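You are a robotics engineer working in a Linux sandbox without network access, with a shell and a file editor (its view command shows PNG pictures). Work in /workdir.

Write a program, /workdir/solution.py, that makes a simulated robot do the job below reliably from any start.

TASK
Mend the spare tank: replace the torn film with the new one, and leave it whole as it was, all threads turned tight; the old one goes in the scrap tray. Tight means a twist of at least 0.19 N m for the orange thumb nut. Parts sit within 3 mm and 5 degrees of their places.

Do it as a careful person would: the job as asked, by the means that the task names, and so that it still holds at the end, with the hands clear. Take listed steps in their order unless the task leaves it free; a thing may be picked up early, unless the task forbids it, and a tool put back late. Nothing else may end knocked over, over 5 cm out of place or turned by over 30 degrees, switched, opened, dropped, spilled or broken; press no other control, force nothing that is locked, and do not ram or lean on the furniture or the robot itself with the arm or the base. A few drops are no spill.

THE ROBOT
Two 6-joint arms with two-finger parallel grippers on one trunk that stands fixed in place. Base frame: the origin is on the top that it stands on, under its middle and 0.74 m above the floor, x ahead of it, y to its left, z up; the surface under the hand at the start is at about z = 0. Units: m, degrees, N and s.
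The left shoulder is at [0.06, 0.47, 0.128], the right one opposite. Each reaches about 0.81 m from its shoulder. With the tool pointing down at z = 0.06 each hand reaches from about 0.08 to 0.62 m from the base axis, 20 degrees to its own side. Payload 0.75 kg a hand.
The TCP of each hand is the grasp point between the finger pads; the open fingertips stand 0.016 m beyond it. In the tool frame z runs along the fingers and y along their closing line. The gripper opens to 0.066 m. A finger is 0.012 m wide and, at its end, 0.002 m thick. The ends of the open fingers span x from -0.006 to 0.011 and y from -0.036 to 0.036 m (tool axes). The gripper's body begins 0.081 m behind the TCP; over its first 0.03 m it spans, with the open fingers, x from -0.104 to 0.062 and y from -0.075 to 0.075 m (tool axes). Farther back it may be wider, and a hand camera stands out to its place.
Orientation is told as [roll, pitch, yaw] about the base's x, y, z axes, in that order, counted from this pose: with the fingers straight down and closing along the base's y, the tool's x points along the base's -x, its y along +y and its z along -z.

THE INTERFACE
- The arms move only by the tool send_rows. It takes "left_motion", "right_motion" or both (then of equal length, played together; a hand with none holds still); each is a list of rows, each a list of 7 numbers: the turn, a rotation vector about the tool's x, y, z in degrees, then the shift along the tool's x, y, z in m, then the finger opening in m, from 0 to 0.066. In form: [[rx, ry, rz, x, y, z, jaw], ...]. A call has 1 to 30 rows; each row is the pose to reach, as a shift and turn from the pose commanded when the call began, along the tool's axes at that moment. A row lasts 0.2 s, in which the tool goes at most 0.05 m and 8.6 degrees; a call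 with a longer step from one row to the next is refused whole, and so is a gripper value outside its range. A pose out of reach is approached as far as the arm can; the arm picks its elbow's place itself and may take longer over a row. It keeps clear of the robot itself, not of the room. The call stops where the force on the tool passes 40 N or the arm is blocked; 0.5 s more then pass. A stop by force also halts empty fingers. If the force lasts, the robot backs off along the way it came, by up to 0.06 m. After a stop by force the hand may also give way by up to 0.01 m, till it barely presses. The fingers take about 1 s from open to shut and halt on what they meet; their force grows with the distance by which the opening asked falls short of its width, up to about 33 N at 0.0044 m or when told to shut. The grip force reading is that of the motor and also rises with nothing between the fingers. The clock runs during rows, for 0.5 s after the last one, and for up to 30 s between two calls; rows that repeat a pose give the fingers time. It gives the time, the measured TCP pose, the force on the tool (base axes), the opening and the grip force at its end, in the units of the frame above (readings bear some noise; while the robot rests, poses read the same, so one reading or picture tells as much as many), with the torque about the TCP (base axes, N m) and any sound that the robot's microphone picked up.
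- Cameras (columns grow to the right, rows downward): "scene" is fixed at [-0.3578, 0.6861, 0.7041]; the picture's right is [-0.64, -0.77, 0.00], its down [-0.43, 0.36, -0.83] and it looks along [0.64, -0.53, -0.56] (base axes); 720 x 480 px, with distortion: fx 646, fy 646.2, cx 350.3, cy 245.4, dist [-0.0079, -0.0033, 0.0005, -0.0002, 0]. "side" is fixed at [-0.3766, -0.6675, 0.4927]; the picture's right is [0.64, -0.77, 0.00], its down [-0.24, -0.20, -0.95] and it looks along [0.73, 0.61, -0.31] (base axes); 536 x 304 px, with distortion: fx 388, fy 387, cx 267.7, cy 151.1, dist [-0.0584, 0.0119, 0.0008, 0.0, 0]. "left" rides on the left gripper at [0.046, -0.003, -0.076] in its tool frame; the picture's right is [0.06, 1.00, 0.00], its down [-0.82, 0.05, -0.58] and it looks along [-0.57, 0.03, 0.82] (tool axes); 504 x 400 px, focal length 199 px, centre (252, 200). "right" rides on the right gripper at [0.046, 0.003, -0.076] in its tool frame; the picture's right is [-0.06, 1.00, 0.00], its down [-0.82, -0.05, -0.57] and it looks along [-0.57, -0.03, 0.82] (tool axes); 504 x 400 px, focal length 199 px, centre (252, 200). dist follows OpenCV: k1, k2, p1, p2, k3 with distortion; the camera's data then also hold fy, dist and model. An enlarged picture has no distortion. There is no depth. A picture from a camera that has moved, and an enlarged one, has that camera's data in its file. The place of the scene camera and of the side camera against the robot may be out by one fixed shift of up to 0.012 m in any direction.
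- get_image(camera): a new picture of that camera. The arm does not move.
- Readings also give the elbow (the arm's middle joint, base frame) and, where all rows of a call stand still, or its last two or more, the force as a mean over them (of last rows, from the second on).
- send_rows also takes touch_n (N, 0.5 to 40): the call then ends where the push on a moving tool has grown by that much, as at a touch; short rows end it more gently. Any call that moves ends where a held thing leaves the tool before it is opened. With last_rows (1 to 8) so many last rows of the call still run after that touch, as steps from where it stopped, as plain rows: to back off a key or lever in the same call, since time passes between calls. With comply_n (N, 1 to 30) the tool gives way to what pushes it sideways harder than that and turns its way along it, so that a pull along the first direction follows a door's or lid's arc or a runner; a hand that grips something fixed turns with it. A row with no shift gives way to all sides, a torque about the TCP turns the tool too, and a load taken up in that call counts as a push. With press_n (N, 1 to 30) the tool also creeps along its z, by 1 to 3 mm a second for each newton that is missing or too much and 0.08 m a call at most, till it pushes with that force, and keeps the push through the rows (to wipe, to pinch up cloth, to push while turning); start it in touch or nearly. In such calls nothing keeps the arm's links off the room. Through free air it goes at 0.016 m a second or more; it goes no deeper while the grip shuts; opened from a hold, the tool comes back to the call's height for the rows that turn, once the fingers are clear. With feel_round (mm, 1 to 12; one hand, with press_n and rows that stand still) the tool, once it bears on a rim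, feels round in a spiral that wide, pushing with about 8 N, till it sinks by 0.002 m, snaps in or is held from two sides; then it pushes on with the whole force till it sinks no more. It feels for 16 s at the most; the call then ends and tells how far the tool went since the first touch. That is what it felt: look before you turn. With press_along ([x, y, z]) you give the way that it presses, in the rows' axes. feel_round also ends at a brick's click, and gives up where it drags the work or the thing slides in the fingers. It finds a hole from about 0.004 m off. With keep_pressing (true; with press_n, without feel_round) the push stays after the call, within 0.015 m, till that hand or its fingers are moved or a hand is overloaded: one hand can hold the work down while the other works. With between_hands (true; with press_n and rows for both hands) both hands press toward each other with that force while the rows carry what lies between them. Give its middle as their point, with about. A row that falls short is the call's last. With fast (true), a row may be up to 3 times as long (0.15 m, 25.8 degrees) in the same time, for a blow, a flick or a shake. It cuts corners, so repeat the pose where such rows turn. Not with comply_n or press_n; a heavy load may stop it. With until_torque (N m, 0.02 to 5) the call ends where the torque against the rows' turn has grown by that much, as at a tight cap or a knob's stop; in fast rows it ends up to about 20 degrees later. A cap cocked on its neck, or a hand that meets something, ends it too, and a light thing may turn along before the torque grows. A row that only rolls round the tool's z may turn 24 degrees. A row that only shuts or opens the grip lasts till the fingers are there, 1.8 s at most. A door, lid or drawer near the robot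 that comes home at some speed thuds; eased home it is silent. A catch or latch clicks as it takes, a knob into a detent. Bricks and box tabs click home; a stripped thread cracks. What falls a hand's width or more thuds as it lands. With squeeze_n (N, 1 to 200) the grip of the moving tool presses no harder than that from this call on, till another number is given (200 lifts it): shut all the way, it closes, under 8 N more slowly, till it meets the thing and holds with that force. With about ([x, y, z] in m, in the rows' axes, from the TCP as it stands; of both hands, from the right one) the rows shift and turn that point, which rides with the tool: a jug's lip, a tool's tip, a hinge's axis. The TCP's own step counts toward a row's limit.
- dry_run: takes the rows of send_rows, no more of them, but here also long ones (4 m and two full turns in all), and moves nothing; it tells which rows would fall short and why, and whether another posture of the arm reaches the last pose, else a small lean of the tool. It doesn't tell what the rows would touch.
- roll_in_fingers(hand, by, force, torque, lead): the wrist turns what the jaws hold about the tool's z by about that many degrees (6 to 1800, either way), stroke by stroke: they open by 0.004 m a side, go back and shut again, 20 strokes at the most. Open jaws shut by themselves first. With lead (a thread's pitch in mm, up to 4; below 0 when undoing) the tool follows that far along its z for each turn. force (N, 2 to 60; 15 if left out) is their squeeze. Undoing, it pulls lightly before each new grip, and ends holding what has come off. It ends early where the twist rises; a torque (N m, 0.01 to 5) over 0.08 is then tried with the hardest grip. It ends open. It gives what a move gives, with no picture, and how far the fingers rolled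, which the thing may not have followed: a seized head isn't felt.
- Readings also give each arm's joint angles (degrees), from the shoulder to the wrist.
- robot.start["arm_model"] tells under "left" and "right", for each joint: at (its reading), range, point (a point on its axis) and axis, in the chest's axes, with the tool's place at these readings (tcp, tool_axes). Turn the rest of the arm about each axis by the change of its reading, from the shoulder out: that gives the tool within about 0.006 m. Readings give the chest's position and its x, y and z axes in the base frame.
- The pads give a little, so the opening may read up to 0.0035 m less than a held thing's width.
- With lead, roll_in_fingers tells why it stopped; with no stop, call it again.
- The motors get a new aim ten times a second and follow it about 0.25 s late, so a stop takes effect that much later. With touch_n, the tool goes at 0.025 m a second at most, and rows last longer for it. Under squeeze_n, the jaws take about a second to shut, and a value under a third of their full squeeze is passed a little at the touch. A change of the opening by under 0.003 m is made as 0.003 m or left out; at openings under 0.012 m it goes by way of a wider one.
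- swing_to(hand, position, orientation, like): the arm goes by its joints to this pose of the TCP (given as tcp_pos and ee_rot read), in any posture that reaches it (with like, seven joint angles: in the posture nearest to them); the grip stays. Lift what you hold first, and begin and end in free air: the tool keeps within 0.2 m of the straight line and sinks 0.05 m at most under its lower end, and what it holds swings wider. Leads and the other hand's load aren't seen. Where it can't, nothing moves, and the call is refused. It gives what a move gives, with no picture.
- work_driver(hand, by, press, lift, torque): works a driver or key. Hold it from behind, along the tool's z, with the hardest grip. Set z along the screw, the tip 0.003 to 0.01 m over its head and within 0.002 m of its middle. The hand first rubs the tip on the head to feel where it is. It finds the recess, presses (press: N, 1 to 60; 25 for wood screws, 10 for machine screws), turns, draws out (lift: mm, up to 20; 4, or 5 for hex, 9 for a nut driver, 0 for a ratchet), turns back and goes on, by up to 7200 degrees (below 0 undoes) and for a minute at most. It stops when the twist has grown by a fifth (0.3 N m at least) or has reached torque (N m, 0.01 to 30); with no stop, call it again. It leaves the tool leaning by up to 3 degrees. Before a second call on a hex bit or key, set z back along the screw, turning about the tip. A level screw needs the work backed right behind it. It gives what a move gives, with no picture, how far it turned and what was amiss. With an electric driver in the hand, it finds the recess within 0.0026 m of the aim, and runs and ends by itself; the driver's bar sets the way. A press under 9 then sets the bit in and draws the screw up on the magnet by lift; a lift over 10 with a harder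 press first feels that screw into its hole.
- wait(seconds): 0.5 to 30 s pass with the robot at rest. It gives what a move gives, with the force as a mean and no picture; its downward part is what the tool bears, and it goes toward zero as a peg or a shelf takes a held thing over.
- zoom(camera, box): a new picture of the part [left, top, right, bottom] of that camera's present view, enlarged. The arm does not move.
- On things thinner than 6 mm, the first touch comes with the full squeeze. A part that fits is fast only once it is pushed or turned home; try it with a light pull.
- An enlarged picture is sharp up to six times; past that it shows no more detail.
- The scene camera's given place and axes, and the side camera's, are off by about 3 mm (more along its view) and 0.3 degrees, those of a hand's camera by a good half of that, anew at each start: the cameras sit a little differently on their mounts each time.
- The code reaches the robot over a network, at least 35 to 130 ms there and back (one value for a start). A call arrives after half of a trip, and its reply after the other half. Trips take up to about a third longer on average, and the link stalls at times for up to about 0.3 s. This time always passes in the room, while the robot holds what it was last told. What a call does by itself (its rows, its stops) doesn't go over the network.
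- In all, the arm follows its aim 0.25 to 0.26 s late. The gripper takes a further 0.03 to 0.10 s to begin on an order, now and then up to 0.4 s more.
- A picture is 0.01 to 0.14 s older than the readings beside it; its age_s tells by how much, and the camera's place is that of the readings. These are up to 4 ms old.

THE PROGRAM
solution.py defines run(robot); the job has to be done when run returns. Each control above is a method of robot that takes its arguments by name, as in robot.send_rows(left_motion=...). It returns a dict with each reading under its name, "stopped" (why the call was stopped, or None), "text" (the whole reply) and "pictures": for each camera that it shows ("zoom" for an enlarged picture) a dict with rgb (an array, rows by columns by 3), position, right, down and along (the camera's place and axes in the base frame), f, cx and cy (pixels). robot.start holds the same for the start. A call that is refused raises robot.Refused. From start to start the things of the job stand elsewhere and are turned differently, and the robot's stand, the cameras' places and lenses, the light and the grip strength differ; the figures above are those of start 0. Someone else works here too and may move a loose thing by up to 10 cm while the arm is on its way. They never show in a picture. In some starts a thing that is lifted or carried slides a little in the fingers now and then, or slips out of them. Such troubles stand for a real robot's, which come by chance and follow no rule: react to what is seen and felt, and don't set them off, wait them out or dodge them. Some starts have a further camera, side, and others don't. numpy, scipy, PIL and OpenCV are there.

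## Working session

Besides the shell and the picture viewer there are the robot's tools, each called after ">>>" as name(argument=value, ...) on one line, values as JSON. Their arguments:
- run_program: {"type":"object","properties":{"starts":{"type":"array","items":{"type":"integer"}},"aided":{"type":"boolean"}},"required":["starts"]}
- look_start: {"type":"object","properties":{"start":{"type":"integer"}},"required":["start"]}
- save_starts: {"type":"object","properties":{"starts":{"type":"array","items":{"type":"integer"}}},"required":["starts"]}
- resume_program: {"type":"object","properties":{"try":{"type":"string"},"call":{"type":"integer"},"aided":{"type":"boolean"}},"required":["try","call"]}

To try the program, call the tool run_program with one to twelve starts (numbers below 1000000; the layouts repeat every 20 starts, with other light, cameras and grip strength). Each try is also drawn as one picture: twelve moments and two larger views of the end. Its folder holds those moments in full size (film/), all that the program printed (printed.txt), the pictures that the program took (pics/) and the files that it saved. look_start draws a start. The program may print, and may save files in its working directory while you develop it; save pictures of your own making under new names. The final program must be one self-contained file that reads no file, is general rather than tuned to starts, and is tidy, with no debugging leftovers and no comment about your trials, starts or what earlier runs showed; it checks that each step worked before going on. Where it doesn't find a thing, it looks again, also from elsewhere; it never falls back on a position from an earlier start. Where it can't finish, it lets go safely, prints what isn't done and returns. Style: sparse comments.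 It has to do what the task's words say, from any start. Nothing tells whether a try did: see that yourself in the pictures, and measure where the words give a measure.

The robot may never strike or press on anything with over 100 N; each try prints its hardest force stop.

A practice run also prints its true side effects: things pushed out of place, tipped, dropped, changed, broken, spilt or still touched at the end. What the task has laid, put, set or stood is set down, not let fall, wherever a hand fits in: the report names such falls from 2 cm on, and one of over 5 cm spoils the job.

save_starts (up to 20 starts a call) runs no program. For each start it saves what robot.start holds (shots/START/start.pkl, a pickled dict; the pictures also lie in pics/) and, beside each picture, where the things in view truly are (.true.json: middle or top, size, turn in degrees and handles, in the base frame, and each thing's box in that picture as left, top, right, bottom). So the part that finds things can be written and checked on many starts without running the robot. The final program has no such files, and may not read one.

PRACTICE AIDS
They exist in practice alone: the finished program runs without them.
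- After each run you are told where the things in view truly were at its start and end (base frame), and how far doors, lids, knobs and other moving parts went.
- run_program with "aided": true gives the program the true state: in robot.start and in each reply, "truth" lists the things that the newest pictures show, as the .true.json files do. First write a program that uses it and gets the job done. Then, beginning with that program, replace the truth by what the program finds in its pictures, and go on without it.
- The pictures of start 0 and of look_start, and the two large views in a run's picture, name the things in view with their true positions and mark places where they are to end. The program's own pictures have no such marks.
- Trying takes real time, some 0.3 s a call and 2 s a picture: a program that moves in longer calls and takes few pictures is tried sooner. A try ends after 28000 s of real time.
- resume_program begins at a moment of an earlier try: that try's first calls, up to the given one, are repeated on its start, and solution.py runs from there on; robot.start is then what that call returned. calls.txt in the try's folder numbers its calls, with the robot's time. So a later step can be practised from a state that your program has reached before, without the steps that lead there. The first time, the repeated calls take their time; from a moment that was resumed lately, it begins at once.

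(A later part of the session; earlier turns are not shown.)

```bash
cd /workdir; wc -l dev/*.py | tail -60; cat dev/job.py
```

```text
    19 dev/exp14.py
    13 dev/exp6.py
    14 dev/exp7.py
    47 dev/exp8.py
     9 dev/exp9.py
    28 dev/final.py
    10 dev/fm.py
    35 dev/hand.py
   526 dev/job.py
    25 dev/ks.py
     8 dev/mk.py
    14 dev/mont.py
    59 dev/parts.py
    11 dev/pic.py
    41 dev/refit.py
    19 dev/replay.py
   113 dev/room.py
     6 dev/sub.py
    33 dev/t1.py
     9 dev/t10.py
    11 dev/t11.py
    38 dev/t12.py
     9 dev/t13.py
    25 dev/t14.py
    15 dev/t15.py
    16 dev/t16.py
    15 dev/t17.py
    19 dev/t18.py
    21 dev/t19.py
    27 dev/t2.py
    25 dev/t20.py
    13 dev/t21.py
    26 dev/t22.py
    15 dev/t23.py
    23 dev/t24.py
    16 dev/t25.py
    10 dev/t26.py
    20 dev/t27.py
    12 dev/t28.py
    22 dev/t29.py
    12 dev/t3.py
    20 dev/t30.py
    14 dev/t31.py
    48 dev/t32.py
    45 dev/t33.py
    35 dev/t34.py
    41 dev/t35.py
    37 dev/t36.py
     7 dev/t37.py
    23 dev/t38.py
    22 dev/t39.py
    27 dev/t4.py
    21 dev/t40.py
    15 dev/t41.py
     8 dev/t5.py
    19 dev/t6.py
    25 dev/t9.py
    53 dev/tools.py
   505 dev/vision.py
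  3200 total


# ---------------------------------------------------------------- handling

STUD_TOP, NUT_FREE, NUT_HOME = 0.048, 0.0407, 0.035
CLOSE_UP = (168, 70, 336, 233)
LEAN, CRAMPED = 37, 3.0


def holes(part):
    return np.zeros((1, 3)) if part.shape is NUT else STUDS


def toppled(part):
    return part.shape is NUT and tilt_of(part.T) > 15


def regrips(part):
    """The holds on a thing, each with the pose to set it down in; a leaning hand turns a toppled nut upward."""
    if not toppled(part):
        return [(hold, np.eye(4)) for hold in GRIPS[part.shape].holds]
    tilt, found = tilt_of(part.T), []
    headings = np.degrees(np.arctan2(part.T[1, 2], part.T[0, 2])) + np.arange(0, 360, 30 if tilt > 165 else 360)
    for heading, lean, yaw in product(headings, (LEAN, LEAN / 2, 0), (0, 180)):
        frame = flat(*apply(part.T, KNOB), heading)
        tool = frame @ pose(rotation=turn(y=lean)) @ down(0, 0, 0.011, yaw)
        tool = raised(tool, max(0.0, part.lowest() + 0.002 - apply(tool, blades(0.04))[:, 2].min()))
        by = min(tilt, lean + LEAN) * (tilt - lean - LEAN < 108)
        rest = Part(part.name, NUT, pose(rotation=turn(y=-by)) @ inv(frame) @ part.T)
        found.append((inv(part.T) @ tool, raised(rest.T, -rest.lowest())))
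    return found


class Planner(Bench):
    """Chooses arms, holds and places."""

    def __init__(self, robot):
        super().__init__(robot)
        self.missed, self.blocked, self.reserved = [], [], []

    def on_studs(self, part):
        at = apply(inv(self.plate.T) @ part.T, holes(part))
        apart = np.linalg.norm(at[:, None, :2] - STUDS[:, :2], axis=2).min(1)
        return apart.max() < 0.004 and at[:, 2].min() < STUD_TOP - 0.001

    def strain(self, arm, part, tool):
        """How awkward a pose of the hand on a thing is: 0 with ample room, infinite where it cannot be."""
        margin = min(0.04, self.room.ease(arm, [tool, hover(tool)]))
        if margin < 0:
            return np.inf
        near = [(p.shape, inv(p.T) @ tool) for p in self.others(part) if norm((p.T - tool)[:3, 3]) < 0.3]
        body = min(shape.gap(apply(T, BODY)) for shape, T in near + [(GROUND, tool)])
        if body < 0.006:
            return np.inf
        fingers = min((shape.gap(apply(T, blades(GRIPS[part.shape].jaw))) for shape, T in near), default=1)
        misses = sum(norm((T - tool)[:3, 3]) < 0.015 and abs(T[:3, 1] @ tool[:3, 1]) > 0.93 for T in self.missed)
        return ((1 - min(margin / 0.04, body / 0.018)) ** 2 + ramp(fingers, 0.004, 0) + 2.5 * abs(tool[2, 1])
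                + CRAMPED * (misses + (fingers < 0.0005)))

    def best_goal(self, arm, part, hold, goals):
        def cost(tool):
            return self.strain(arm, part, tool) - 0.5 * arm.spare(tool) + abs(arm.swing(part.T @ hold, tool)) / 4000

        return min(((cost(goal @ hold), goal) for goal in goals), key=SCORE)

    def easiest(self, part, goals, arms):
        """The easiest way to take a thing to one of the goals: its strain, the arm and the hold."""
        return min(((self.strain(arm, part, part.T @ hold) + self.best_goal(arm, part, hold, goals)[0], arm, hold)
                    for arm, hold in product(arms, GRIPS[part.shape].holds)), key=SCORE)

    def places(self, part):
        """Free places near the tank, the nearest to the thing first; it looks round for more as long as it is asked."""
        taken = [(p.shape, p.T) for p in self.others(part)]
        taken += [(KEEP_CLEAR, self.stops.T), *self.blocked, *self.reserved]
        for _ in chain([None], self.lookouts(part.T)):
            for margin in (0.035, 0.022):
                # The gasket, which is wider, is laid on the rim.
                points = self.room.places(GASKET if part.shape is RIM else part.shape, taken, margin)
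                points = points[np.linalg.norm(points - self.stops.T[:3, 3], axis=1) < 0.42]
                for point in points[np.argsort(np.linalg.norm(points - part.T[:3, 3], axis=1))][::3]:
                    yield pose(point, self.stops.T[:3, :3])

    def handy(self, part, T, arms):
        """Whether one of the arms could well fetch the thing from a pose."""
        ways = regrips(Part(part.name, part.shape, T))
        least = min(tilt_of(rest) for _, rest in ways)
        return any(self.strain(arm, part, T @ hold) < (0.2 if least else 0.01)
                   for arm in arms for hold, rest in ways if tilt_of(rest) < least + 5)

    def place_for(self, part, arms):
        for place in self.places(part):
            if self.handy(part, place, arms):
                return place
        if not self.blocked:
            raise Failure(f'there is no room for the {part.name}')
        self.blocked.clear()
        return self.place_for(part, arms)

    def place_in_hand(self, arm, part, hold, rest, arms):
        """A free place where the arm can set the thing down with this hold, and one of the arms can fetch it."""
        for place in self.places(part):
            goals = [place @ flat(0, 0, 0, yaw) @ rest for yaw in range(0, 360, 45 if part.shape is NUT else 180)]
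            goals = [T for T in goals if self.strain(arm, part, T @ hold) < 0.2 and self.handy(part, T, arms)]
            if goals:
                return self.best_goal(arm, part, hold, goals)[1]
        raise Failure(f'there is no room for the {part.name}')


class Hands(Planner):
    """Takes, carries and places things."""

    def lower(self, arm, goal, slack=0.003):
        """Go down feeling the way; tells whether the tool came within `slack` of the goal's height."""
        touch, left = 5, arm.T[2, 3] - goal[2, 3]
        for _ in range(5):
            stopped = arm.move(goal, step=0.004, touch_n=touch)
            self.check(arm, None)
            before, left = left, arm.T[2, 3] - goal[2, 3]
            stuck = before - left < 0.0007
            if left < (0.003 if stopped else 0.001) or stuck and (left < slack or touch > 5):
                break
            # The joints' friction can feel like a light touch.
            touch = 12 if stuck else touch
        return left < slack

    def close_in(self, arm, part, hold):
        """Bring the open fingers to just above a hold on a thing, looking again on the way."""
        self.use(arm)
        self.travel(arm, hover(part.T @ hold), GRIPS[part.shape].jaw)
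        self.disturb()
        for _ in range(4):
            if part in self.loose:
                part.loosen((8, 8, 0, 0, 0, 3))
            if not (self.sight(arm, part, least=0.52) if part in self.loose else self.sight(arm, *self.tank)):
                raise Failure(f'the {part.name} is not where it was')
            near = part.T @ hold @ pose((0, 0, -0.026))
            if arm.miss(near) < 0.0015:
                break
            self.check(arm, arm.settle(near, 0.001, step=0.015))

    def approach(self, arm, part, hold):
        try:
            self.close_in(arm, part, hold)
            if not self.lower(arm, part.T @ hold):
                raise Failure(f'the fingers do not get round the {part.name}')
        except Failure:
            self.missed.append(part.T @ hold)
            raise
        if arm.miss(part.T @ hold) > 0.0012:
            arm.move(part.T @ hold)

    def slide(self, arm, height):
        """Move the held part along the studs to a height; the thick rim jams unless it is levelled on the way."""
        part = arm.held
        stride, touch = (0.008, 20) if part is self.rim else (0.06, 8)
        at = inv(self.plate.T) @ part.T
        line = flat(*at[:2, 3], 0, yaw_of(at)) if part.shape is NUT else flat(0, 0, 0, 180 * round(yaw_of(at) / 180))
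        hold, passed = arm.hold, [arm.T]
        for _ in range(12):
            z = np.clip(height, part.T[2, 3] - stride, part.T[2, 3] + stride)
            if arm.move(self.plate.T @ raised(line, z) @ inv(arm.hold), step=0.003, touch_n=touch):
                stride, touch = min(stride, 0.015), min(touch + 3, 20)
            self.check(arm, None)
            arm.relieve()
            self.disturb()
            self.sight(arm, part, *self.tank)
            if abs(part.T[2, 3] - height) < 0.003:
                return
            passed.append(arm.T)
            # A part that binds as it is lifted turns in the fingers, and would take the tank along.
            binds = part.lowest() < min(height, STUD_TOP) - 0.01 and tilt_of(inv(hold) @ arm.hold) > 6
            if binds or len(passed) > 3 and abs((passed[-1] - passed[-4])[2, 3]) < 0.002:
                break
        if passed[0][2, 3] < arm.T[2, 3]:
            self.lower(arm, passed[0])
        raise Failure(f'the {part.name} sticks on the studs')

    def detach(self, part):
        if part in self.tank:
            self.tank.remove(part)
            self.loose.append(part)

    def take(self, arm, part, hold):
        arm.grip(0.0)
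        if abs(arm.opening - GRIPS[part.shape].width) > 0.003:
            self.missed.append(arm.T)
            raise Failure(f'the fingers missed the {part.name}')
        # The shut fingers square and centre what they hold.
        error = inv(arm.T) @ part.T @ hold
        arm.held, arm.hold = part, pose(error[:3, 3] * (1, 0, 1), rotmat(rotvec(error[:3, :3]) * (1, 1, 0))) @ inv(hold)
        self.detach(part)
        if self.on_studs(part):
            self.slide(arm, STUD_TOP + 0.009)
        else:
            self.check(arm, arm.move(raised(arm.T, 0.02), step=0.004))
            self.sight(arm, part)

    def release(self, arm):
        part, arm.held = arm.held, None
        arm.grip(GRIPS[part.shape].jaw)
        self.check(arm, arm.move(raised(arm.T, 0.035), step=0.012))

    def set_down(self, arm, base, goal):
        part = arm.held
        if base is not self.table:
            self.travel(arm, raised(hover(base.T @ goal @ inv(arm.hold)), 0.02) @ flat(0.05, 0))
            base.loosen((8, 8, 0, 0, 0, 3))
            if not self.sight(arm, base, least=0.42):
                self.find(base)
            goal = flat(*base.T[:2, 3], 0, yaw_of(base.T)) @ goal
        self.travel(arm, hover(goal @ inv(arm.hold)))
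        self.sight(arm, part)
        tool = goal @ inv(arm.hold)
        # The readings of a leaning hand are less sure.
        doubt = 0.015 * norm(tool[:2, 2])
        self.check(arm, arm.settle(raised(tool, 0.012 + doubt), 0.002, step=0.015))
        if not self.lower(arm, raised(tool, -0.003 - doubt), 0.008 + 2 * doubt):
            raise Failure(f'something is in the way of the {part.name}')
        self.release(arm)
        part.set(goal, LYING)
        if tilt_of(tool @ pose(rotation=DOWN)) > 15 or toppled(part):
            self.find(part)
        elif not self.sight(arm, part):
            raise Failure(f'the {part.name} is not where it was set down')

    def drag(self, nut):
        """Draw a nut out of a tight spot with the shut fingertips on its top."""
        points = apply(nut.T, NUT.edges[:, :3])
        upper = points[points[:, 2] > nut.lowest() + 0.003]
        peak = (*apply(nut.T, KNOB)[:2], points[:, 2].max())
        tops = [down(*peak, yaw) @ pose(rotation=turn(y=lean)) @ pose((0, 0, -0.016))
                for lean, yaw in product((0, 25, -25, 45), range(0, 360, 30))]
        strain, arm, top = min(((self.strain(arm, nut, top) + norm(top[:2, 2]), arm, top)
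                                for arm, top in product(self.arms, tops)), key=SCORE)
        if np.isinf(strain):
            raise Failure('a nut is out of reach')

        def cost(shift):
            gaps = [min(0.012, *(p.shape.gap(apply(inv(p.T), upper + shift * share)) for p in self.others(nut)))
                    for share in (0.2, 0.5, 1.0)]
            return 0.005 * self.strain(arm, nut, pose(shift) @ top) - sum(gaps)

        shift = pose(min((turn(z=angle) @ (0.035, 0, 0) for angle in range(0, 360, 20)), key=cost))
        hold = inv(nut.T) @ top
        L('DRAG', arm.side, strain, P6(top), P6(shift))
        self.close_in(arm, nut, hold)
        arm.grip(0.0)
        arm.move(raised(nut.T @ hold, 0.008))
        self.lower(arm, raised(nut.T @ hold, -0.007))
        pressed = raised(arm.T, -0.005)
        arm.follow([pressed] + arm.between(pressed, shift @ pressed, 0.004), free=False)
        self.rise(arm)
        self.find(nut)

    def relay(self, part, arms):
        """Move a thing that lies badly to a place from which one of the arms can go on with it."""
        ways = [(self.strain(arm, part, part.T @ hold), arm, hold, rest)
                for arm in self.arms for hold, rest in regrips(part)]
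        strain, arm, hold, rest = min(ways, key=lambda way: way[0] + tilt_of(way[3]) / 75)
        if part.shape is NUT and strain >= CRAMPED:
            return self.drag(part)
        if np.isinf(strain):
            raise Failure(f'the {part.name} is out of reach')
        goal = self.place_in_hand(arm, part, hold, rest, arms)
        L('RELAY', arm.side, strain, P6(part.T), P6(part.T @ hold), 'to', P6(goal), P6(goal @ hold), tilt_of(rest))
        self.approach(arm, part, hold)
        self.take(arm, part, hold)
        self.set_down(arm, self.table, goal)

    def carry(self, part, base, goal, put, arms):
        def goals():
            return [base.T @ goal @ flat(0, 0, 0, yaw) for yaw in SYMMETRY.get(part.shape, [0])]

        for _ in range(6):
            strain, arm, hold = (np.inf, None, None) if toppled(part) else self.easiest(part, goals(), arms)
            if strain < (CRAMPED if part.shape is NUT and not self.on_studs(part) else np.inf):
                break
            self.relay(part, arms)
        else:
            raise Failure(f'the {part.name} cannot be brought to lie well')
        L('CARRY', part.name, arm.side, strain, P6(part.T @ hold))
        if part.shape is NUT and self.on_studs(part):
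            hold = self.unscrew(arm, part)
        else:
            self.approach(arm, part, hold)
        self.take(arm, part, hold)
        put(arm, base, inv(base.T) @ self.best_goal(arm, part, inv(arm.hold), goals())[1])

    def bring(self, part, base, goal, put, arms=None):
        """Take a thing to a pose on a base, or with no pose to a free place, and fetch it again if it gets away."""
        arms = arms or self.arms
        for _ in range(12):
            place = self.place_for(part, arms[:1]) if goal is None else goal
            try:
                return self.carry(part, base, place, put, arms)
            except Failure as trouble:
                print(f'Trying again: {trouble}.')
                L('TROUBLE', trouble)
            if goal is None and not self.on_studs(part) and any(a.held and a.opening > EMPTY for a in self.arms):
                self.blocked.append((part.shape, place))
            for arm in self.arms:
                self.let_go(arm)
            if base is self.tray:
                self.find(base)
            self.recover(part)
        raise Failure(f'the {part.name} keeps getting away')

    def let_go(self, arm):
        """Empty the hand: what it still holds goes to a free place, or else straight down until it rests."""
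        part = arm.held
        if part and arm.opening > EMPTY and not self.on_studs(part):
            rest = pose(rotation=part.T[:3, :3]) if toppled(part) else np.eye(4)
            rest = raised(rest, -Part(part.name, part.shape, rest).lowest())
            with suppress(Failure):
                self.set_down(arm, self.table, self.place_in_hand(arm, part, inv(arm.hold), rest, [arm]))
        still_held, arm.held = arm.held and arm.opening > EMPTY, None
        if still_held:
            self.lower(arm, raised(arm.T, -part.lowest() - 0.003))
        if arm.jaw < 0.02:
            arm.grip(max(0.028, arm.opening + 0.012))
        self.rise(arm)

    def recover(self, part):
        if part in self.tank:
            arm = self.nearest(part.T)
            self.ready.clear()
            self.use(arm)
            if self.sight(arm, part):
                return
            self.detach(part)
        self.find(part)

    def look_past(self, arm, tool):
        """Look at the tank from above a pose, where the frame in the hand hides less of it."""
        for inward in (0.03 * np.sign(arm.hold[1, 3]), 0):
            above = tool @ flat(0.04, inward, -0.05)
            if self.room.ease(arm, [above], arm.load) > 0.02 and self.room.route(arm, above):
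                self.travel(arm, above)
                self.sight(arm, *self.tank)
                return

    def slip_on(self, arm, plate, goal):
        """Bring the held part's holes over their studs and let it down to the goal, a pose on the plate."""
        part = arm.held
        within, box = (0.0004, CLOSE_UP) if part.shape is NUT else (0.0007, None)

        def tool(z):
            return plate.T @ raised(goal, z - goal[2, 3]) @ inv(arm.hold)

        def offsets():
            self.sight(arm, part, *self.tank, box=box)
            L('OFFSET', (apply(part.T, holes(part)) - apply(self.plate.T @ goal, holes(part))).ravel().round(4) * 1000)
            return apply(part.T, holes(part)) - apply(plate.T @ goal, holes(part))

        def is_on():
            self.lower(arm, tool(NUT_FREE - 0.001))
            return offsets()[:, 2].max() + goal[2, 3] < STUD_TOP - 0.004

        for radius in (0.0008, 0.0012, 0.0018, 0.0025):
            if part.shape is not NUT:
                self.look_past(arm, tool(STUD_TOP))
            self.travel(arm, tool(STUD_TOP + 0.02) @ flat(-0.03, 0))
            self.check(arm, arm.settle(tool(STUD_TOP + 0.012) @ flat(-0.025, 0), 0.002))
            self.disturb()
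            if not self.sight(arm, part, *self.tank):
                self.ready.clear()
                raise Failure(f'the {part.name} and the studs are not seen together')
            self.sight(arm, part, *self.tank, box=box)
            for _ in range(5):
                self.check(arm, arm.settle(tool(STUD_TOP + 0.005), 0.0004, step=0.012))
                if np.abs(offsets()[:, :2]).max() < within:
                    break
            if is_on():
                break
            angles = np.linspace(0, 4 * np.pi, 24)
            radii = radius * np.sin(angles / 4) ** 2
            pressed = tool(STUD_TOP - 0.004)
            arm.follow([flat(r * np.cos(a), r * np.sin(a)) @ pressed for r, a in zip(radii, angles)], free=False)
            if is_on():
                break
        else:
            raise Failure(f'the {part.name} does not go over the studs')
        if part.shape is not NUT:
            self.slide(arm, goal[2, 3] + 0.001)
            self.lower(arm, tool(goal[2, 3] - 0.001))
        self.release(arm)
        part.set(plate.T @ goal, (0.7, 0.7, 2, 1, 1, 0.4))
        seen = self.sight(arm, part, *self.tank)
        heights = apply(part.T, holes(part))[:, 2] - goal[2, 3]
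        L('SEATED', seen, heights * 1000)
        if not seen or np.abs(heights).max() > 0.003:
            raise Failure(f'the {part.name} is not seated')
        self.loose.remove(part)
        self.tank.append(part)
        part.set(flat(*part.T[:2, 3], goal[2, 3], yaw_of(part.T)), SEATED)

    def strokes(self, arm, nut):
        """The lowest yaw and the width of the widest clear turn of the hand on a nut."""
        yaws = arm.heading(nut.T) + np.arange(-160, 161, 5)
        gaps = self.room.clearance([down(*nut.T[:2, 3], 0.054, yaw) for yaw in yaws])
        for least in (0.012, 0.008, 0.005, 0.002):
            clear = np.flatnonzero(gaps > least)
            run = max(np.split(clear, np.flatnonzero(np.diff(clear) > 1) + 1), key=len)
            width = min(240, 5 * (len(run) - 1))
            if width >= 80:
                return yaws[run].mean() - width / 2, width
        raise Failure('there is no room to turn a nut')

    def gauge(self, arm, nut):
        """The height of a nut on its stud."""
        nut.loosen((0.3, 0.3, 2, 0, 0, 0))
        if not self.sight(arm, nut, box=CLOSE_UP):
            raise Failure('the nut is not on its stud')
        L('NUT height', nut.T[2, 3])
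        return nut.T[2, 3]

    def unscrew(self, arm, nut):
        """Turn a nut until its thread is free; gives the hold in which the open fingers then stand round it."""
        low, width = self.strokes(arm, nut)
        nut.T = flat(*nut.T[:3, 3])
        hold = down(0, 0, 0.019, low)
        self.approach(arm, nut, hold)
        height = 0.0
        for _ in range(5):
            turns = 1000 * (NUT_FREE - nut.T[2, 3]) + 1.0
            for _ in range(int(np.ceil(turns * 360 / (width - 12)))):
                self.check(arm, arm.spin(nut.T @ hold, [(width, 0.0), (-width, 0.034)]))
                nut.T[2, 3] = min(NUT_FREE, nut.T[2, 3] + (width - 12) / 360e3)
            before, height = height, self.gauge(arm, nut)
            if height > NUT_FREE - (0.002 if height - before < 0.0004 else 0.0005):
                return hold
        raise Failure('a nut does not come loose')

    def tighten(self, arm, start):
        """Turn a snug nut on in small steps; tells whether it bore a twist well above what counts as tight."""
        self.check(arm, arm.spin(start, [(-2, 0.0)]))
        twists = []
        for _ in range(17):
            self.check(arm, arm.send([(flat(0, 0, 0, 4), 0.0)] * 2))
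            twists.append(arm.torque)
            if len(twists) > 1 and np.mean(twists[-2:]) > 0.34:
                break
        L('TWISTS', twists)
        arm.grip(0.034)
        return np.convolve(twists, (0.5, 0.5)).max() > 0.3

    def screw_on(self, arm, plate, goal):
        nut = arm.held
        self.slip_on(arm, plate, goal)
        low, width = self.strokes(arm, nut)
        nut.T = flat(*nut.T[:3, 3])
        hold = down(0, 0, 0.019, low + width)

        def go_back():
            by = -arm.swing(nut.T @ hold, arm.T)
            self.check(arm, arm.spin(nut.T @ flat(0, 0, 0, -by) @ hold, [(by, 0.034)]))
            return by

        self.approach(arm, nut, hold)
        for stroke in range(int(14 * 360 / width)):
            pace = 9 if nut.T[2, 3] < NUT_HOME + 0.0004 + width / 360e3 else 23.5
            snug = arm.spin(nut.T @ hold, [(-width, 0.0)], pace, until_torque=0.13)
            nut.T[2, 3] = max(NUT_HOME, nut.T[2, 3] - max(0, go_back() - 12) / 360e3)
            if snug or stroke % 4 == 3:
                self.gauge(arm, nut)
            if snug and nut.T[2, 3] < NUT_HOME + 0.0015:
                if self.tighten(arm, nut.T @ hold):
                    return self.rise(arm)
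                go_back()
        raise Failure('a nut does not get tight')


# ---------------------------------------------------------------- the job


class Job(Hands):
    def steps(self):
        return [('finding the parts', self.prepare),
                ('taking the nuts off', self.nuts_off),
                ('taking the rim off', lambda: self.bring(self.rim, self.table, None, self.set_down)),
                ('taking the gasket off', lambda: self.bring(self.gasket, self.rim, flat(0, 0, 0.02), self.set_down)),
                ('scrapping the torn film', lambda: self.bring(self.old, self.tray, flat(0, 0, 0.004), self.set_down)),
                ('laying the new film', lambda: self.stack(self.new, 0.008)),
                ('putting the gasket back', lambda: self.stack(self.gasket, 0.012)),
                ('putting the rim back', lambda: self.stack(self.rim, 0.015)),
                ('tightening the nuts', self.nuts_on),
                ('clearing the hands', self.clear)]

    def prepare(self):
        self.survey()
        self.find(self.tray)
        self.find(self.new)

    def nuts_off(self):
        self.reserved.append((GASKET, self.place_for(self.rim, self.arms[:1])))
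        for nut in sorted(self.nuts, key=lambda nut: self.nearest(nut.T).sign):
            self.bring(nut, self.table, None, self.set_down, [self.nearest(nut.T)])
        self.reserved.clear()

    def stack(self, layer, height):
        self.bring(layer, self.plate, flat(0, 0, height), self.slip_on)

    def nuts_on(self):
        for nut, (x, y, _) in sorted(zip(self.nuts, STUDS), key=lambda pair: -pair[1][1]):
            self.bring(nut, self.plate, flat(x, y, NUT_FREE), self.screw_on, [self.nearest(self.plate.T @ flat(x, y))])

    def clear(self):
        for arm in self.arms:
            self.park(arm)


def run(robot):
    job = Job(robot)
    steps = job.steps()
    for done, (name, step) in enumerate(steps):
        L('STEP', name)
        try:
            step()
        except Exception as trouble:
            L('GAVE UP', traceback.format_exc())
            for action, arm in product((job.let_go, job.park), job.arms):
                with suppress(Failure, robot.Refused):
                    action(arm)
            print(f'Stopped: {trouble}. Not done: {", ".join(name for name, _ in steps[done:])}.')
            return
    print('The tank is mended and the torn film lies in the scrap tray.')
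```

```bash
cd /workdir; sed -n 500,660p runs/039_start445/calls.txt | awk '{printf "%s:%s:%s ", $1,$2,$4}'; echo; python3 dev/mk.py 039_start445 572_zoom 579_zoom 582_zoom 589_zoom 592_zoom 600_zoom 603_zoom 606_zoom 611_left 618_left 623_left 638_zoom; cat dev/mk.py
```

```text
500:987.4:zoom 501:989.3:send_rows 502:990.5:send_rows 503:991.7:send_rows 504:992.9:send_rows 505:993.0:zoom 506:995.0:send_rows 507:996.6:send_rows 508:998.1:send_rows 509:998.1:zoom 510:999.6:send_rows 511:1001.4:send_rows 512:1001.5:get_image 513:1006.8:send_rows 514:1006.8:get_image 515:1009.1:send_rows 516:1010.3:send_rows 517:1010.4:get_image 518:1013.1:send_rows 519:1014.7:send_rows 520:1016.1:send_rows 521:1016.1:zoom 522:1019.7:send_rows 523:1022.3:send_rows 524:1025.1:send_rows 525:1027.7:send_rows 526:1030.5:send_rows 527:1033.1:send_rows 528:1033.2:zoom 529:1034.8:send_rows 530:1035.8:send_rows 531:1035.9:zoom 532:1038.8:send_rows 533:1041.9:send_rows 534:1045.9:send_rows 535:1048.5:send_rows 536:1051.2:send_rows 537:1053.8:send_rows 538:1053.9:zoom 539:1057.5:send_rows 540:1060.2:send_rows 541:1060.3:zoom 542:1063.3:send_rows 543:1066.0:send_rows 544:1068.7:send_rows 545:1071.3:send_rows 546:1075.1:send_rows 547:1077.7:send_rows 548:1077.8:zoom 549:1080.7:send_rows 550:1082.7:send_rows 551:1082.8:zoom 552:1084.6:send_rows 553:1085.6:send_rows 554:1085.6:zoom 555:1088.9:send_rows 556:1090.1:send_rows 557:1091.7:send_rows 558:1097.2:send_rows 559:1097.3:get_image 560:1099.0:get_image 561:1100.7:send_rows 562:1100.8:get_image 563:1102.3:get_image 564:1102.4:get_image 565:1108.8:send_rows 566:1108.9:get_image 567:1111.5:send_rows 568:1112.7:send_rows 569:1113.9:send_rows 570:1115.1:send_rows 571:1115.2:get_image 572:1118.9:send_rows 573:1120.1:send_rows 574:1125.0:send_rows 575:1130.0:send_rows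 576:1135.0:send_rows 577:1140.3:send_rows 578:1145.5:send_rows 579:1150.5:send_rows 580:1155.5:send_rows 581:1160.6:send_rows 582:1165.6:send_rows 583:1170.8:send_rows 584:1175.9:send_rows 585:1176.0:zoom 586:1177.4:send_rows 587:1179.0:send_rows 588:1179.1:get_image 589:1181.5:send_rows 590:1181.6:get_image 591:1184.0:send_rows 592:1184.1:get_image 593:1185.7:send_rows 594:1187.0:send_rows 595:1188.6:send_rows 596:1190.2:send_rows 597:1191.8:send_rows 598:1193.4:send_rows 599:1196.6:send_rows 600:1196.7:get_image 601:1198.4:get_image 602:1200.4:send_rows 603:1200.5:get_image 604:1201.7:get_image 605:1201.9:zoom 606:1205.3:send_rows 607:1207.5:send_rows 608:1207.6:get_image 609:1210.0:send_rows 610:1210.1:get_image 611:1213.5:send_rows 612:1218.1:send_rows 613:1218.2:zoom 614:1220.0:send_rows 615:1222.3:send_rows 616:1222.4:get_image 617:1224.2:send_rows 618:1230.9:send_rows 619:1232.7:send_rows 620:1233.9:send_rows 621:1234.0:get_image 622:1234.8:zoom 623:1236.6:send_rows 624:1237.8:send_rows 625:1239.0:send_rows 626:1240.2:send_rows 627:1240.3:zoom 628:1241.9:send_rows 629:1243.1:send_rows 630:1244.3:send_rows 631:1245.5:send_rows 632:1245.6:zoom 633:1247.6:send_rows 634:1249.0:send_rows 635:1250.4:send_rows 636:1251.6:send_rows 637:1252.9:send_rows 638:1253.0:zoom 639:1254.3:send_rows 640:1256.2:send_rows 641:1256.2:get_image 642:1259.8:send_rows 643:1259.9:get_image 644:1261.6:send_rows 645:1262.8:send_rows 646:1264.0:send_rows 647:1264.1:get_image 648:1267.2:send_rows 649:1268.6:send_rows 650:1269.8:send_rows 651:1272.4:send_rows 652:1274.8:send_rows 653:1277.0:send_rows 654:1279.0:send_rows 655:1281.2:send_rows 656:1283.2:send_rows 657:1285.9:send_rows 658:1287.9:send_rows 659:1288.0:zoom 660:1290.5:send_rows 
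import sys,cv2,numpy as np,glob
d=glob.glob('/workdir/runs/%s*'%sys.argv[1])[0]
ims=[]
for n in sys.argv[2:]:
    im=cv2.imread(d+'/pics/'+n+'.png'); k=min(504/im.shape[1],400/im.shape[0]); im=cv2.resize(im,None,fx=k,fy=k); im=cv2.copyMakeBorder(im,0,400-im.shape[0],0,504-im.shape[1],0)
    cv2.putText(im,n,(5,392),0,.6,(0,255,255),2); ims.append(im)
n=min(3,len(ims)); ims+=[ims[0]*0]*(-len(ims)%n)
cv2.imwrite('/tmp/a.jpg',np.vstack([np.hstack(ims[k:k+n]) for k in range(0,len(ims),n)]))
```

```bash
cd /workdir; cat dev/arm.py
```

```text
# ---------------------------------------------------------------- the arms

JOINTS = [0, 1, 3, 4, 5, 6]
WIDE = 0.066
DEAD_BAND = np.array([0.3, 0.66, 0.36, 0.1, 0.03, 0.24])
SCATTER = np.array([0.08, 0.09, 0.12, 0.11, 0.16, 0.11])
DROOP = np.array([0, 150, 150, 0, 0, 0])


class Chain:
    """An arm's kinematics in the base frame; joint angles in degrees."""

    def __init__(self, model, chest):
        self.at = np.array(model['at'])[JOINTS]
        self.range = np.array(model['range'])[JOINTS]
        self.points = apply(chest, np.array(model['point'])[JOINTS])
        self.axes = unit(np.array(model['axis'])[JOINTS]) @ chest[:3, :3].T
        self.tool = chest @ pose(model['tcp'], Rotation.from_matrix(np.array(model['tool_axes']).T).as_matrix())

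    def forward(self, q):
        T, axes, points = np.eye(4), [], []
        for R, axis, point in zip(rotmat(self.axes * (q - self.at)[:, None]), self.axes, self.points):
            axes.append(T[:3, :3] @ axis)
            points.append(apply(T, point))
            T = T @ pose(point - R @ point, R)
        T = T @ self.tool
        return T, np.c_[np.cross(axes, T[:3, 3] - np.array(points)) * np.pi / 180, axes].T

    def inverse(self, goal, q):
        q = np.array(q, float)
        for _ in range(40):
            T, J = self.forward(q)
            error = np.r_[goal[:3, 3] - T[:3, 3], rotvec(goal[:3, :3] @ T[:3, :3].T)]
            step = np.linalg.lstsq(J, error, rcond=None)[0]
            q += step / max(1.0, np.abs(step).max() / 15)
            if np.abs(step).max() < 1e-3:
                break
        return q


class Arm:
    """One arm. Each joint droops, and trails its command by a dead band, which every motion here takes up first.

    A Kalman filter follows what is left of the joints' sag and the commanded pose, which cannot be read.
    """

    def __init__(self, robot, side):
        self.robot, self.side = robot, side
        start = robot.start
        chest = pose(start['chest position'], Rotation.from_matrix(np.array(start['chest axes']).T).as_matrix())
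        self.chain = Chain(start['arm_model'][side], chest)
        self.bias, self.cov = np.eye(4), np.diag([25.0] * 3 + [9.0] * 3)
        self.held, self.hold, self.calibrated = None, np.eye(4), False
        self.sag, self.way, self.filter = np.zeros(6), np.zeros(6), np.eye(12) * 0.05
        self.read(start)
        self.anchor(self.aim(self.q), 0.004, 0.7)
        self.jaw = min(self.opening, WIDE)
        self.sign = sign = 1 if side == 'left' else -1
        axes = [[0.0595 * sign, 0.9982, 0], [-0.8165, 0.0487 * sign, -0.575], [-0.574, 0.034 * sign, 0.818]]
        self.mount = pose((0.046, -0.003 * sign, -0.076), Rotation.from_matrix(np.transpose(axes)).as_matrix())

    @property
    def T(self):
        """Where the tool is: its readings, with the offset that its camera last found."""
        return self.offset(self.raw, self.bias)

    @property
    def load(self):
        return self.held and (self.held.shape, self.hold)

    def offset(self, T, bias):
        """The pose shifted and turned on the spot by a bias, which swings round with the shoulder."""
        H = flat(0, 0, 0, self.heading(T))
        bias = H @ bias @ inv(H)
        return pose(T[:3, 3] + bias[:3, 3], bias[:3, :3] @ T[:3, :3])

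    def read(self, reply):
        self.raw = pose(reply[self.side + '_tcp_pos'], turn(*reply[self.side + '_ee_rot']) @ DOWN)
        self.q = self.chain.inverse(self.raw, np.array(reply[self.side + '_joint angles'])[JOINTS])
        self.opening = reply[self.side + '_opening']
        self.force, self.torque = np.array(reply[self.side + '_ft_force']), reply[self.side + '_wrist_torque'][2]
        if self.held:
            self.held.T = self.T @ self.hold

    def correct(self, motion):
        T, H = motion @ self.T, flat(0, 0, 0, self.heading(self.raw))
        self.bias = inv(H) @ pose(T[:3, 3] - self.raw[:3, 3], T[:3, :3] @ self.raw[:3, :3].T) @ H
        if self.held:
            self.held.T = T @ self.hold

    def heading(self, T):
        x, y = T[:2, 3] - self.chain.points[0, :2]
        return np.degrees(np.arctan2(y, x))

    def twist(self, T):
        """The wrist's turn from the middle of its range."""
        return wrap(tool_yaw(T) - self.heading(T))

    def spare(self, T):
        """How far the pose is (m) from the ends of the arm's reach, of its joints' ranges, and of its own side."""
        shoulder, elbow, wrist = self.chain.points[[1, 2, 4]]
        out = apply(T @ inv(self.chain.tool), wrist) - shoulder
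        upper, fore, span, level = norm(elbow - shoulder), norm(wrist - elbow), norm(out), norm(out[:2])
        corner = np.arccos(np.clip((fore ** 2 + span ** 2 - upper ** 2) / (2 * fore * span), -1, 1))
        slope = np.arctan2(out[2], level) - corner
        bend = np.degrees(np.arccos(np.clip(np.r_[unit(out[:2]) * np.cos(slope), np.sin(slope)] @ T[:3, 2], -1, 1)))
        near, twist = min(level, norm(T[:2, 3] - shoulder[:2])), abs(self.twist(T))
        own_side = max(T[0, 3] - 0.03, self.sign * T[1, 3] + 0.04)
        return min(upper + fore - span, near - 0.16, own_side, (bend - 25) / 300, (122 - bend) / 300,
                   (172 - twist) / 1000, (160 - abs(self.heading(T))) / 300)

    def swing(self, A, B):
        """The change of yaw from A to B, the way that the wrist can go."""
        return self.heading(B) + self.twist(B) - self.heading(A) - self.twist(A)

    def blend(self, A, B, share):
        spin = self.swing(A, B)
        lean = rotvec(A[:3, :3].T @ turn(z=-spin) @ B[:3, :3])
        return pose(A[:3, 3] + (B - A)[:3, 3] * share, turn(z=spin * share) @ A[:3, :3] @ rotmat(lean * share))

    def between(self, A, B, step, angle=5.5):
        """Poses from A (left out) to B that slow down at the end."""
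        turning = abs(self.swing(A, B)) + np.degrees(norm((B - A)[:3, 2]))
        steps = np.r_[np.ones(int(max(norm((B - A)[:3, 3]) / step, turning / angle) + 0.1)), 0.55, 0.25, 0.1]
        return [self.blend(A, B, share) for share in np.cumsum(steps) / steps.sum()]

    def joints(self, T, near):
        return self.chain.inverse(self.offset(T, pose(-self.bias[:3, 3], self.bias[:3, :3].T)), near)

    def aim(self, q):
        return self.chain.forward(q + self.way * DEAD_BAND + DROOP * self.chain.forward(q)[1][2] + self.sag)[0]

    def anchor(self, command, metres, degrees):
        self.command = command
        self.filter = block_diag(self.filter[:6, :6], np.eye(3) * metres ** 2, np.eye(3) * degrees ** 2)

    def learn(self, wanted, travel):
        change = np.eye(12)
        change[6:9, 9:] = np.radians(np.cross(travel, np.eye(3)))
        P = change @ self.filter @ change.T + np.diag([0.002 + 0.05 * norm(travel)] * 6 + [0] * 6)
        H = np.c_[-np.eye(6), np.linalg.inv(self.chain.forward(self.q)[1])]
        gain = P @ H.T @ np.linalg.inv(H @ P @ H.T + np.diag(SCATTER ** 2 + (self.way == 0)))
        x = gain @ np.clip(self.q - wanted, -2, 2)
        self.sag, self.filter = self.sag + x[:6], P - gain @ H @ P
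        self.command = pose(self.command[:3, 3] + x[6:9], rotmat(x[9:]) @ self.command[:3, :3])

    def relieve(self):
        """Let the next motion give way to a sideways push that is more than the joints' friction."""
        push = self.force * (1, 1, 0)
        self.command = pose(-0.0007 * max(0.0, norm(push) - 3) * unit(push)) @ self.command

    def send(self, rows, **options):
        """Play rows, each a pose relative to the commanded one and an opening; gives why they were stopped."""
        before, self.jaw = self.raw, rows[-1][1]
        numbers = [[float(v) for v in (*rotvec(T[:3, :3]), *T[:3, 3], jaw)] for T, jaw in rows]
        reply = self.robot.send_rows(**{self.side + '_motion': numbers}, **options)
        self.read(reply)
        travel, turned = norm(self.raw[:3, 3] - before[:3, 3]), abs(wrap(tool_yaw(self.raw) - tool_yaw(before)))
        leaned = norm(self.raw[:3, 2] - before[:3, 2]) ** 2
        self.cov = self.cov + np.diag([0.02 + 40 * travel + 0.01 * turned + 40 * leaned] * 3
                                      + [2 * travel + 0.002 * turned + 4 * leaned] * 3)
        stopped = reply['stopped'] or ('out of reach' if 'out of reach' in reply['text'] else None)
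        if stopped:
            self.anchor(self.aim(self.q), 0.004, 0.7)
        else:
            self.command = self.command @ pose(numbers[-1][3:6], rotmat(numbers[-1][:3]))
        return stopped

    def follow(self, path, jaw=None, free=True, **options):
        """Go through the poses, one a row; gives why the motion was stopped, or None."""
        jaw = self.jaw if jaw is None else jaw
        for first in range(0, len(path), 30):
            origin, q, last, rows = self.command, self.q, self.q.copy(), []
            for T in path[first:first + 30]:
                q = self.joints(T, q)
                moves = np.abs(q - last) > 0.03
                self.way[moves], last[moves] = np.sign(q - last)[moves], q[moves]
                rows.append((inv(origin) @ self.aim(q), jaw))
            stopped = self.send(rows, **options)
            if stopped:
                return stopped
            if free and first + 30 >= len(path):
                self.learn(q, self.command[:3, 3] - origin[:3, 3])
        return None

    def move(self, goal, jaw=None, step=0.03, **options):
        return self.follow(self.between(self.T, goal, step), jaw, **options)

    def miss(self, goal):
        """How far the tool is from the goal; a degree counts as 0.002 m."""
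        return max(norm(goal[:3, 3] - self.T[:3, 3]), 0.002 * norm(rotvec(goal[:3, :3].T @ self.T[:3, :3])))

    def settle(self, goal, within, jaw=None, step=0.03):
        """Move through free air until the readings agree with the goal."""
        for _ in range(4):
            stopped = self.move(goal, jaw, step)
            if stopped or self.miss(goal) < within:
                return stopped
        return None

    def grip(self, jaw):
        return self.send([(np.eye(4), jaw)] * 2)

    def spin(self, start, steps, pace=23.5, **options):
        """Wrist turns from a pose, anticlockwise as seen from above: [(degrees, opening), ...]."""
        self.way[:] = 0
        origin = inv(self.command) @ self.aim(self.joints(start, self.q))
        rows, at, jaw = [], 0.0, None
        for by, opening in steps:
            n = int(np.ceil(abs(by) / pace))
            rows += [(origin @ flat(0, 0, 0, -at - by * k / n), opening) for k in range(opening == jaw, n + 1)]
            at, jaw = at + by, opening
        return self.send(rows, **options)

    def picture(self, box=None):
        if box is None:
            view = View(self.robot.get_image(camera=self.side)['pictures'][self.side])
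        else:
            view = View(self.robot.zoom(camera=self.side, box=[int(v) for v in box])['pictures']['zoom'])
        camera = self.T @ self.mount
        view.eye, view.axes = camera[:3, 3], camera[:3, :3].T
        return view

    def look(self, box=None):
        view = self.picture(box)
        hide_fingers(view, self.T, self.opening)
        return view

    def calibrate(self):
        """Find how the camera sits on its mount, from the open fingertips in its picture."""
        fingers = Part('fingers', self.opening, self.T, (3, 3, 3, 0.2, 0.2, 0.2))
        fit = Fit([self.picture((140, 110, 364, 288))], [fingers], (5, 3, 1, 1), edges=finger_edges)
        self.calibrated = fit.share(fingers) > 0.7
        if self.calibrated:
            self.mount = inv(self.T) @ inv(fit.motion(0)) @ self.T @ self.mount


class Camera:
    """A fixed camera, whose given place is corrected against the tank."""
    held = None

    def __init__(self, robot, name):
        self.robot, self.name, self.motion = robot, name, np.eye(4)
        self.first = View(robot.start['pictures'][name])
        self.T, self.cov = pose(self.first.eye), np.diag([100.0] * 3 + [0.16] * 3)

    def correct(self, motion):
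        self.motion = motion @ self.motion

    def look(self):
        view = View(self.robot.get_image(camera=self.name)['pictures'][self.name])
        view.move(self.motion)
        return view
```

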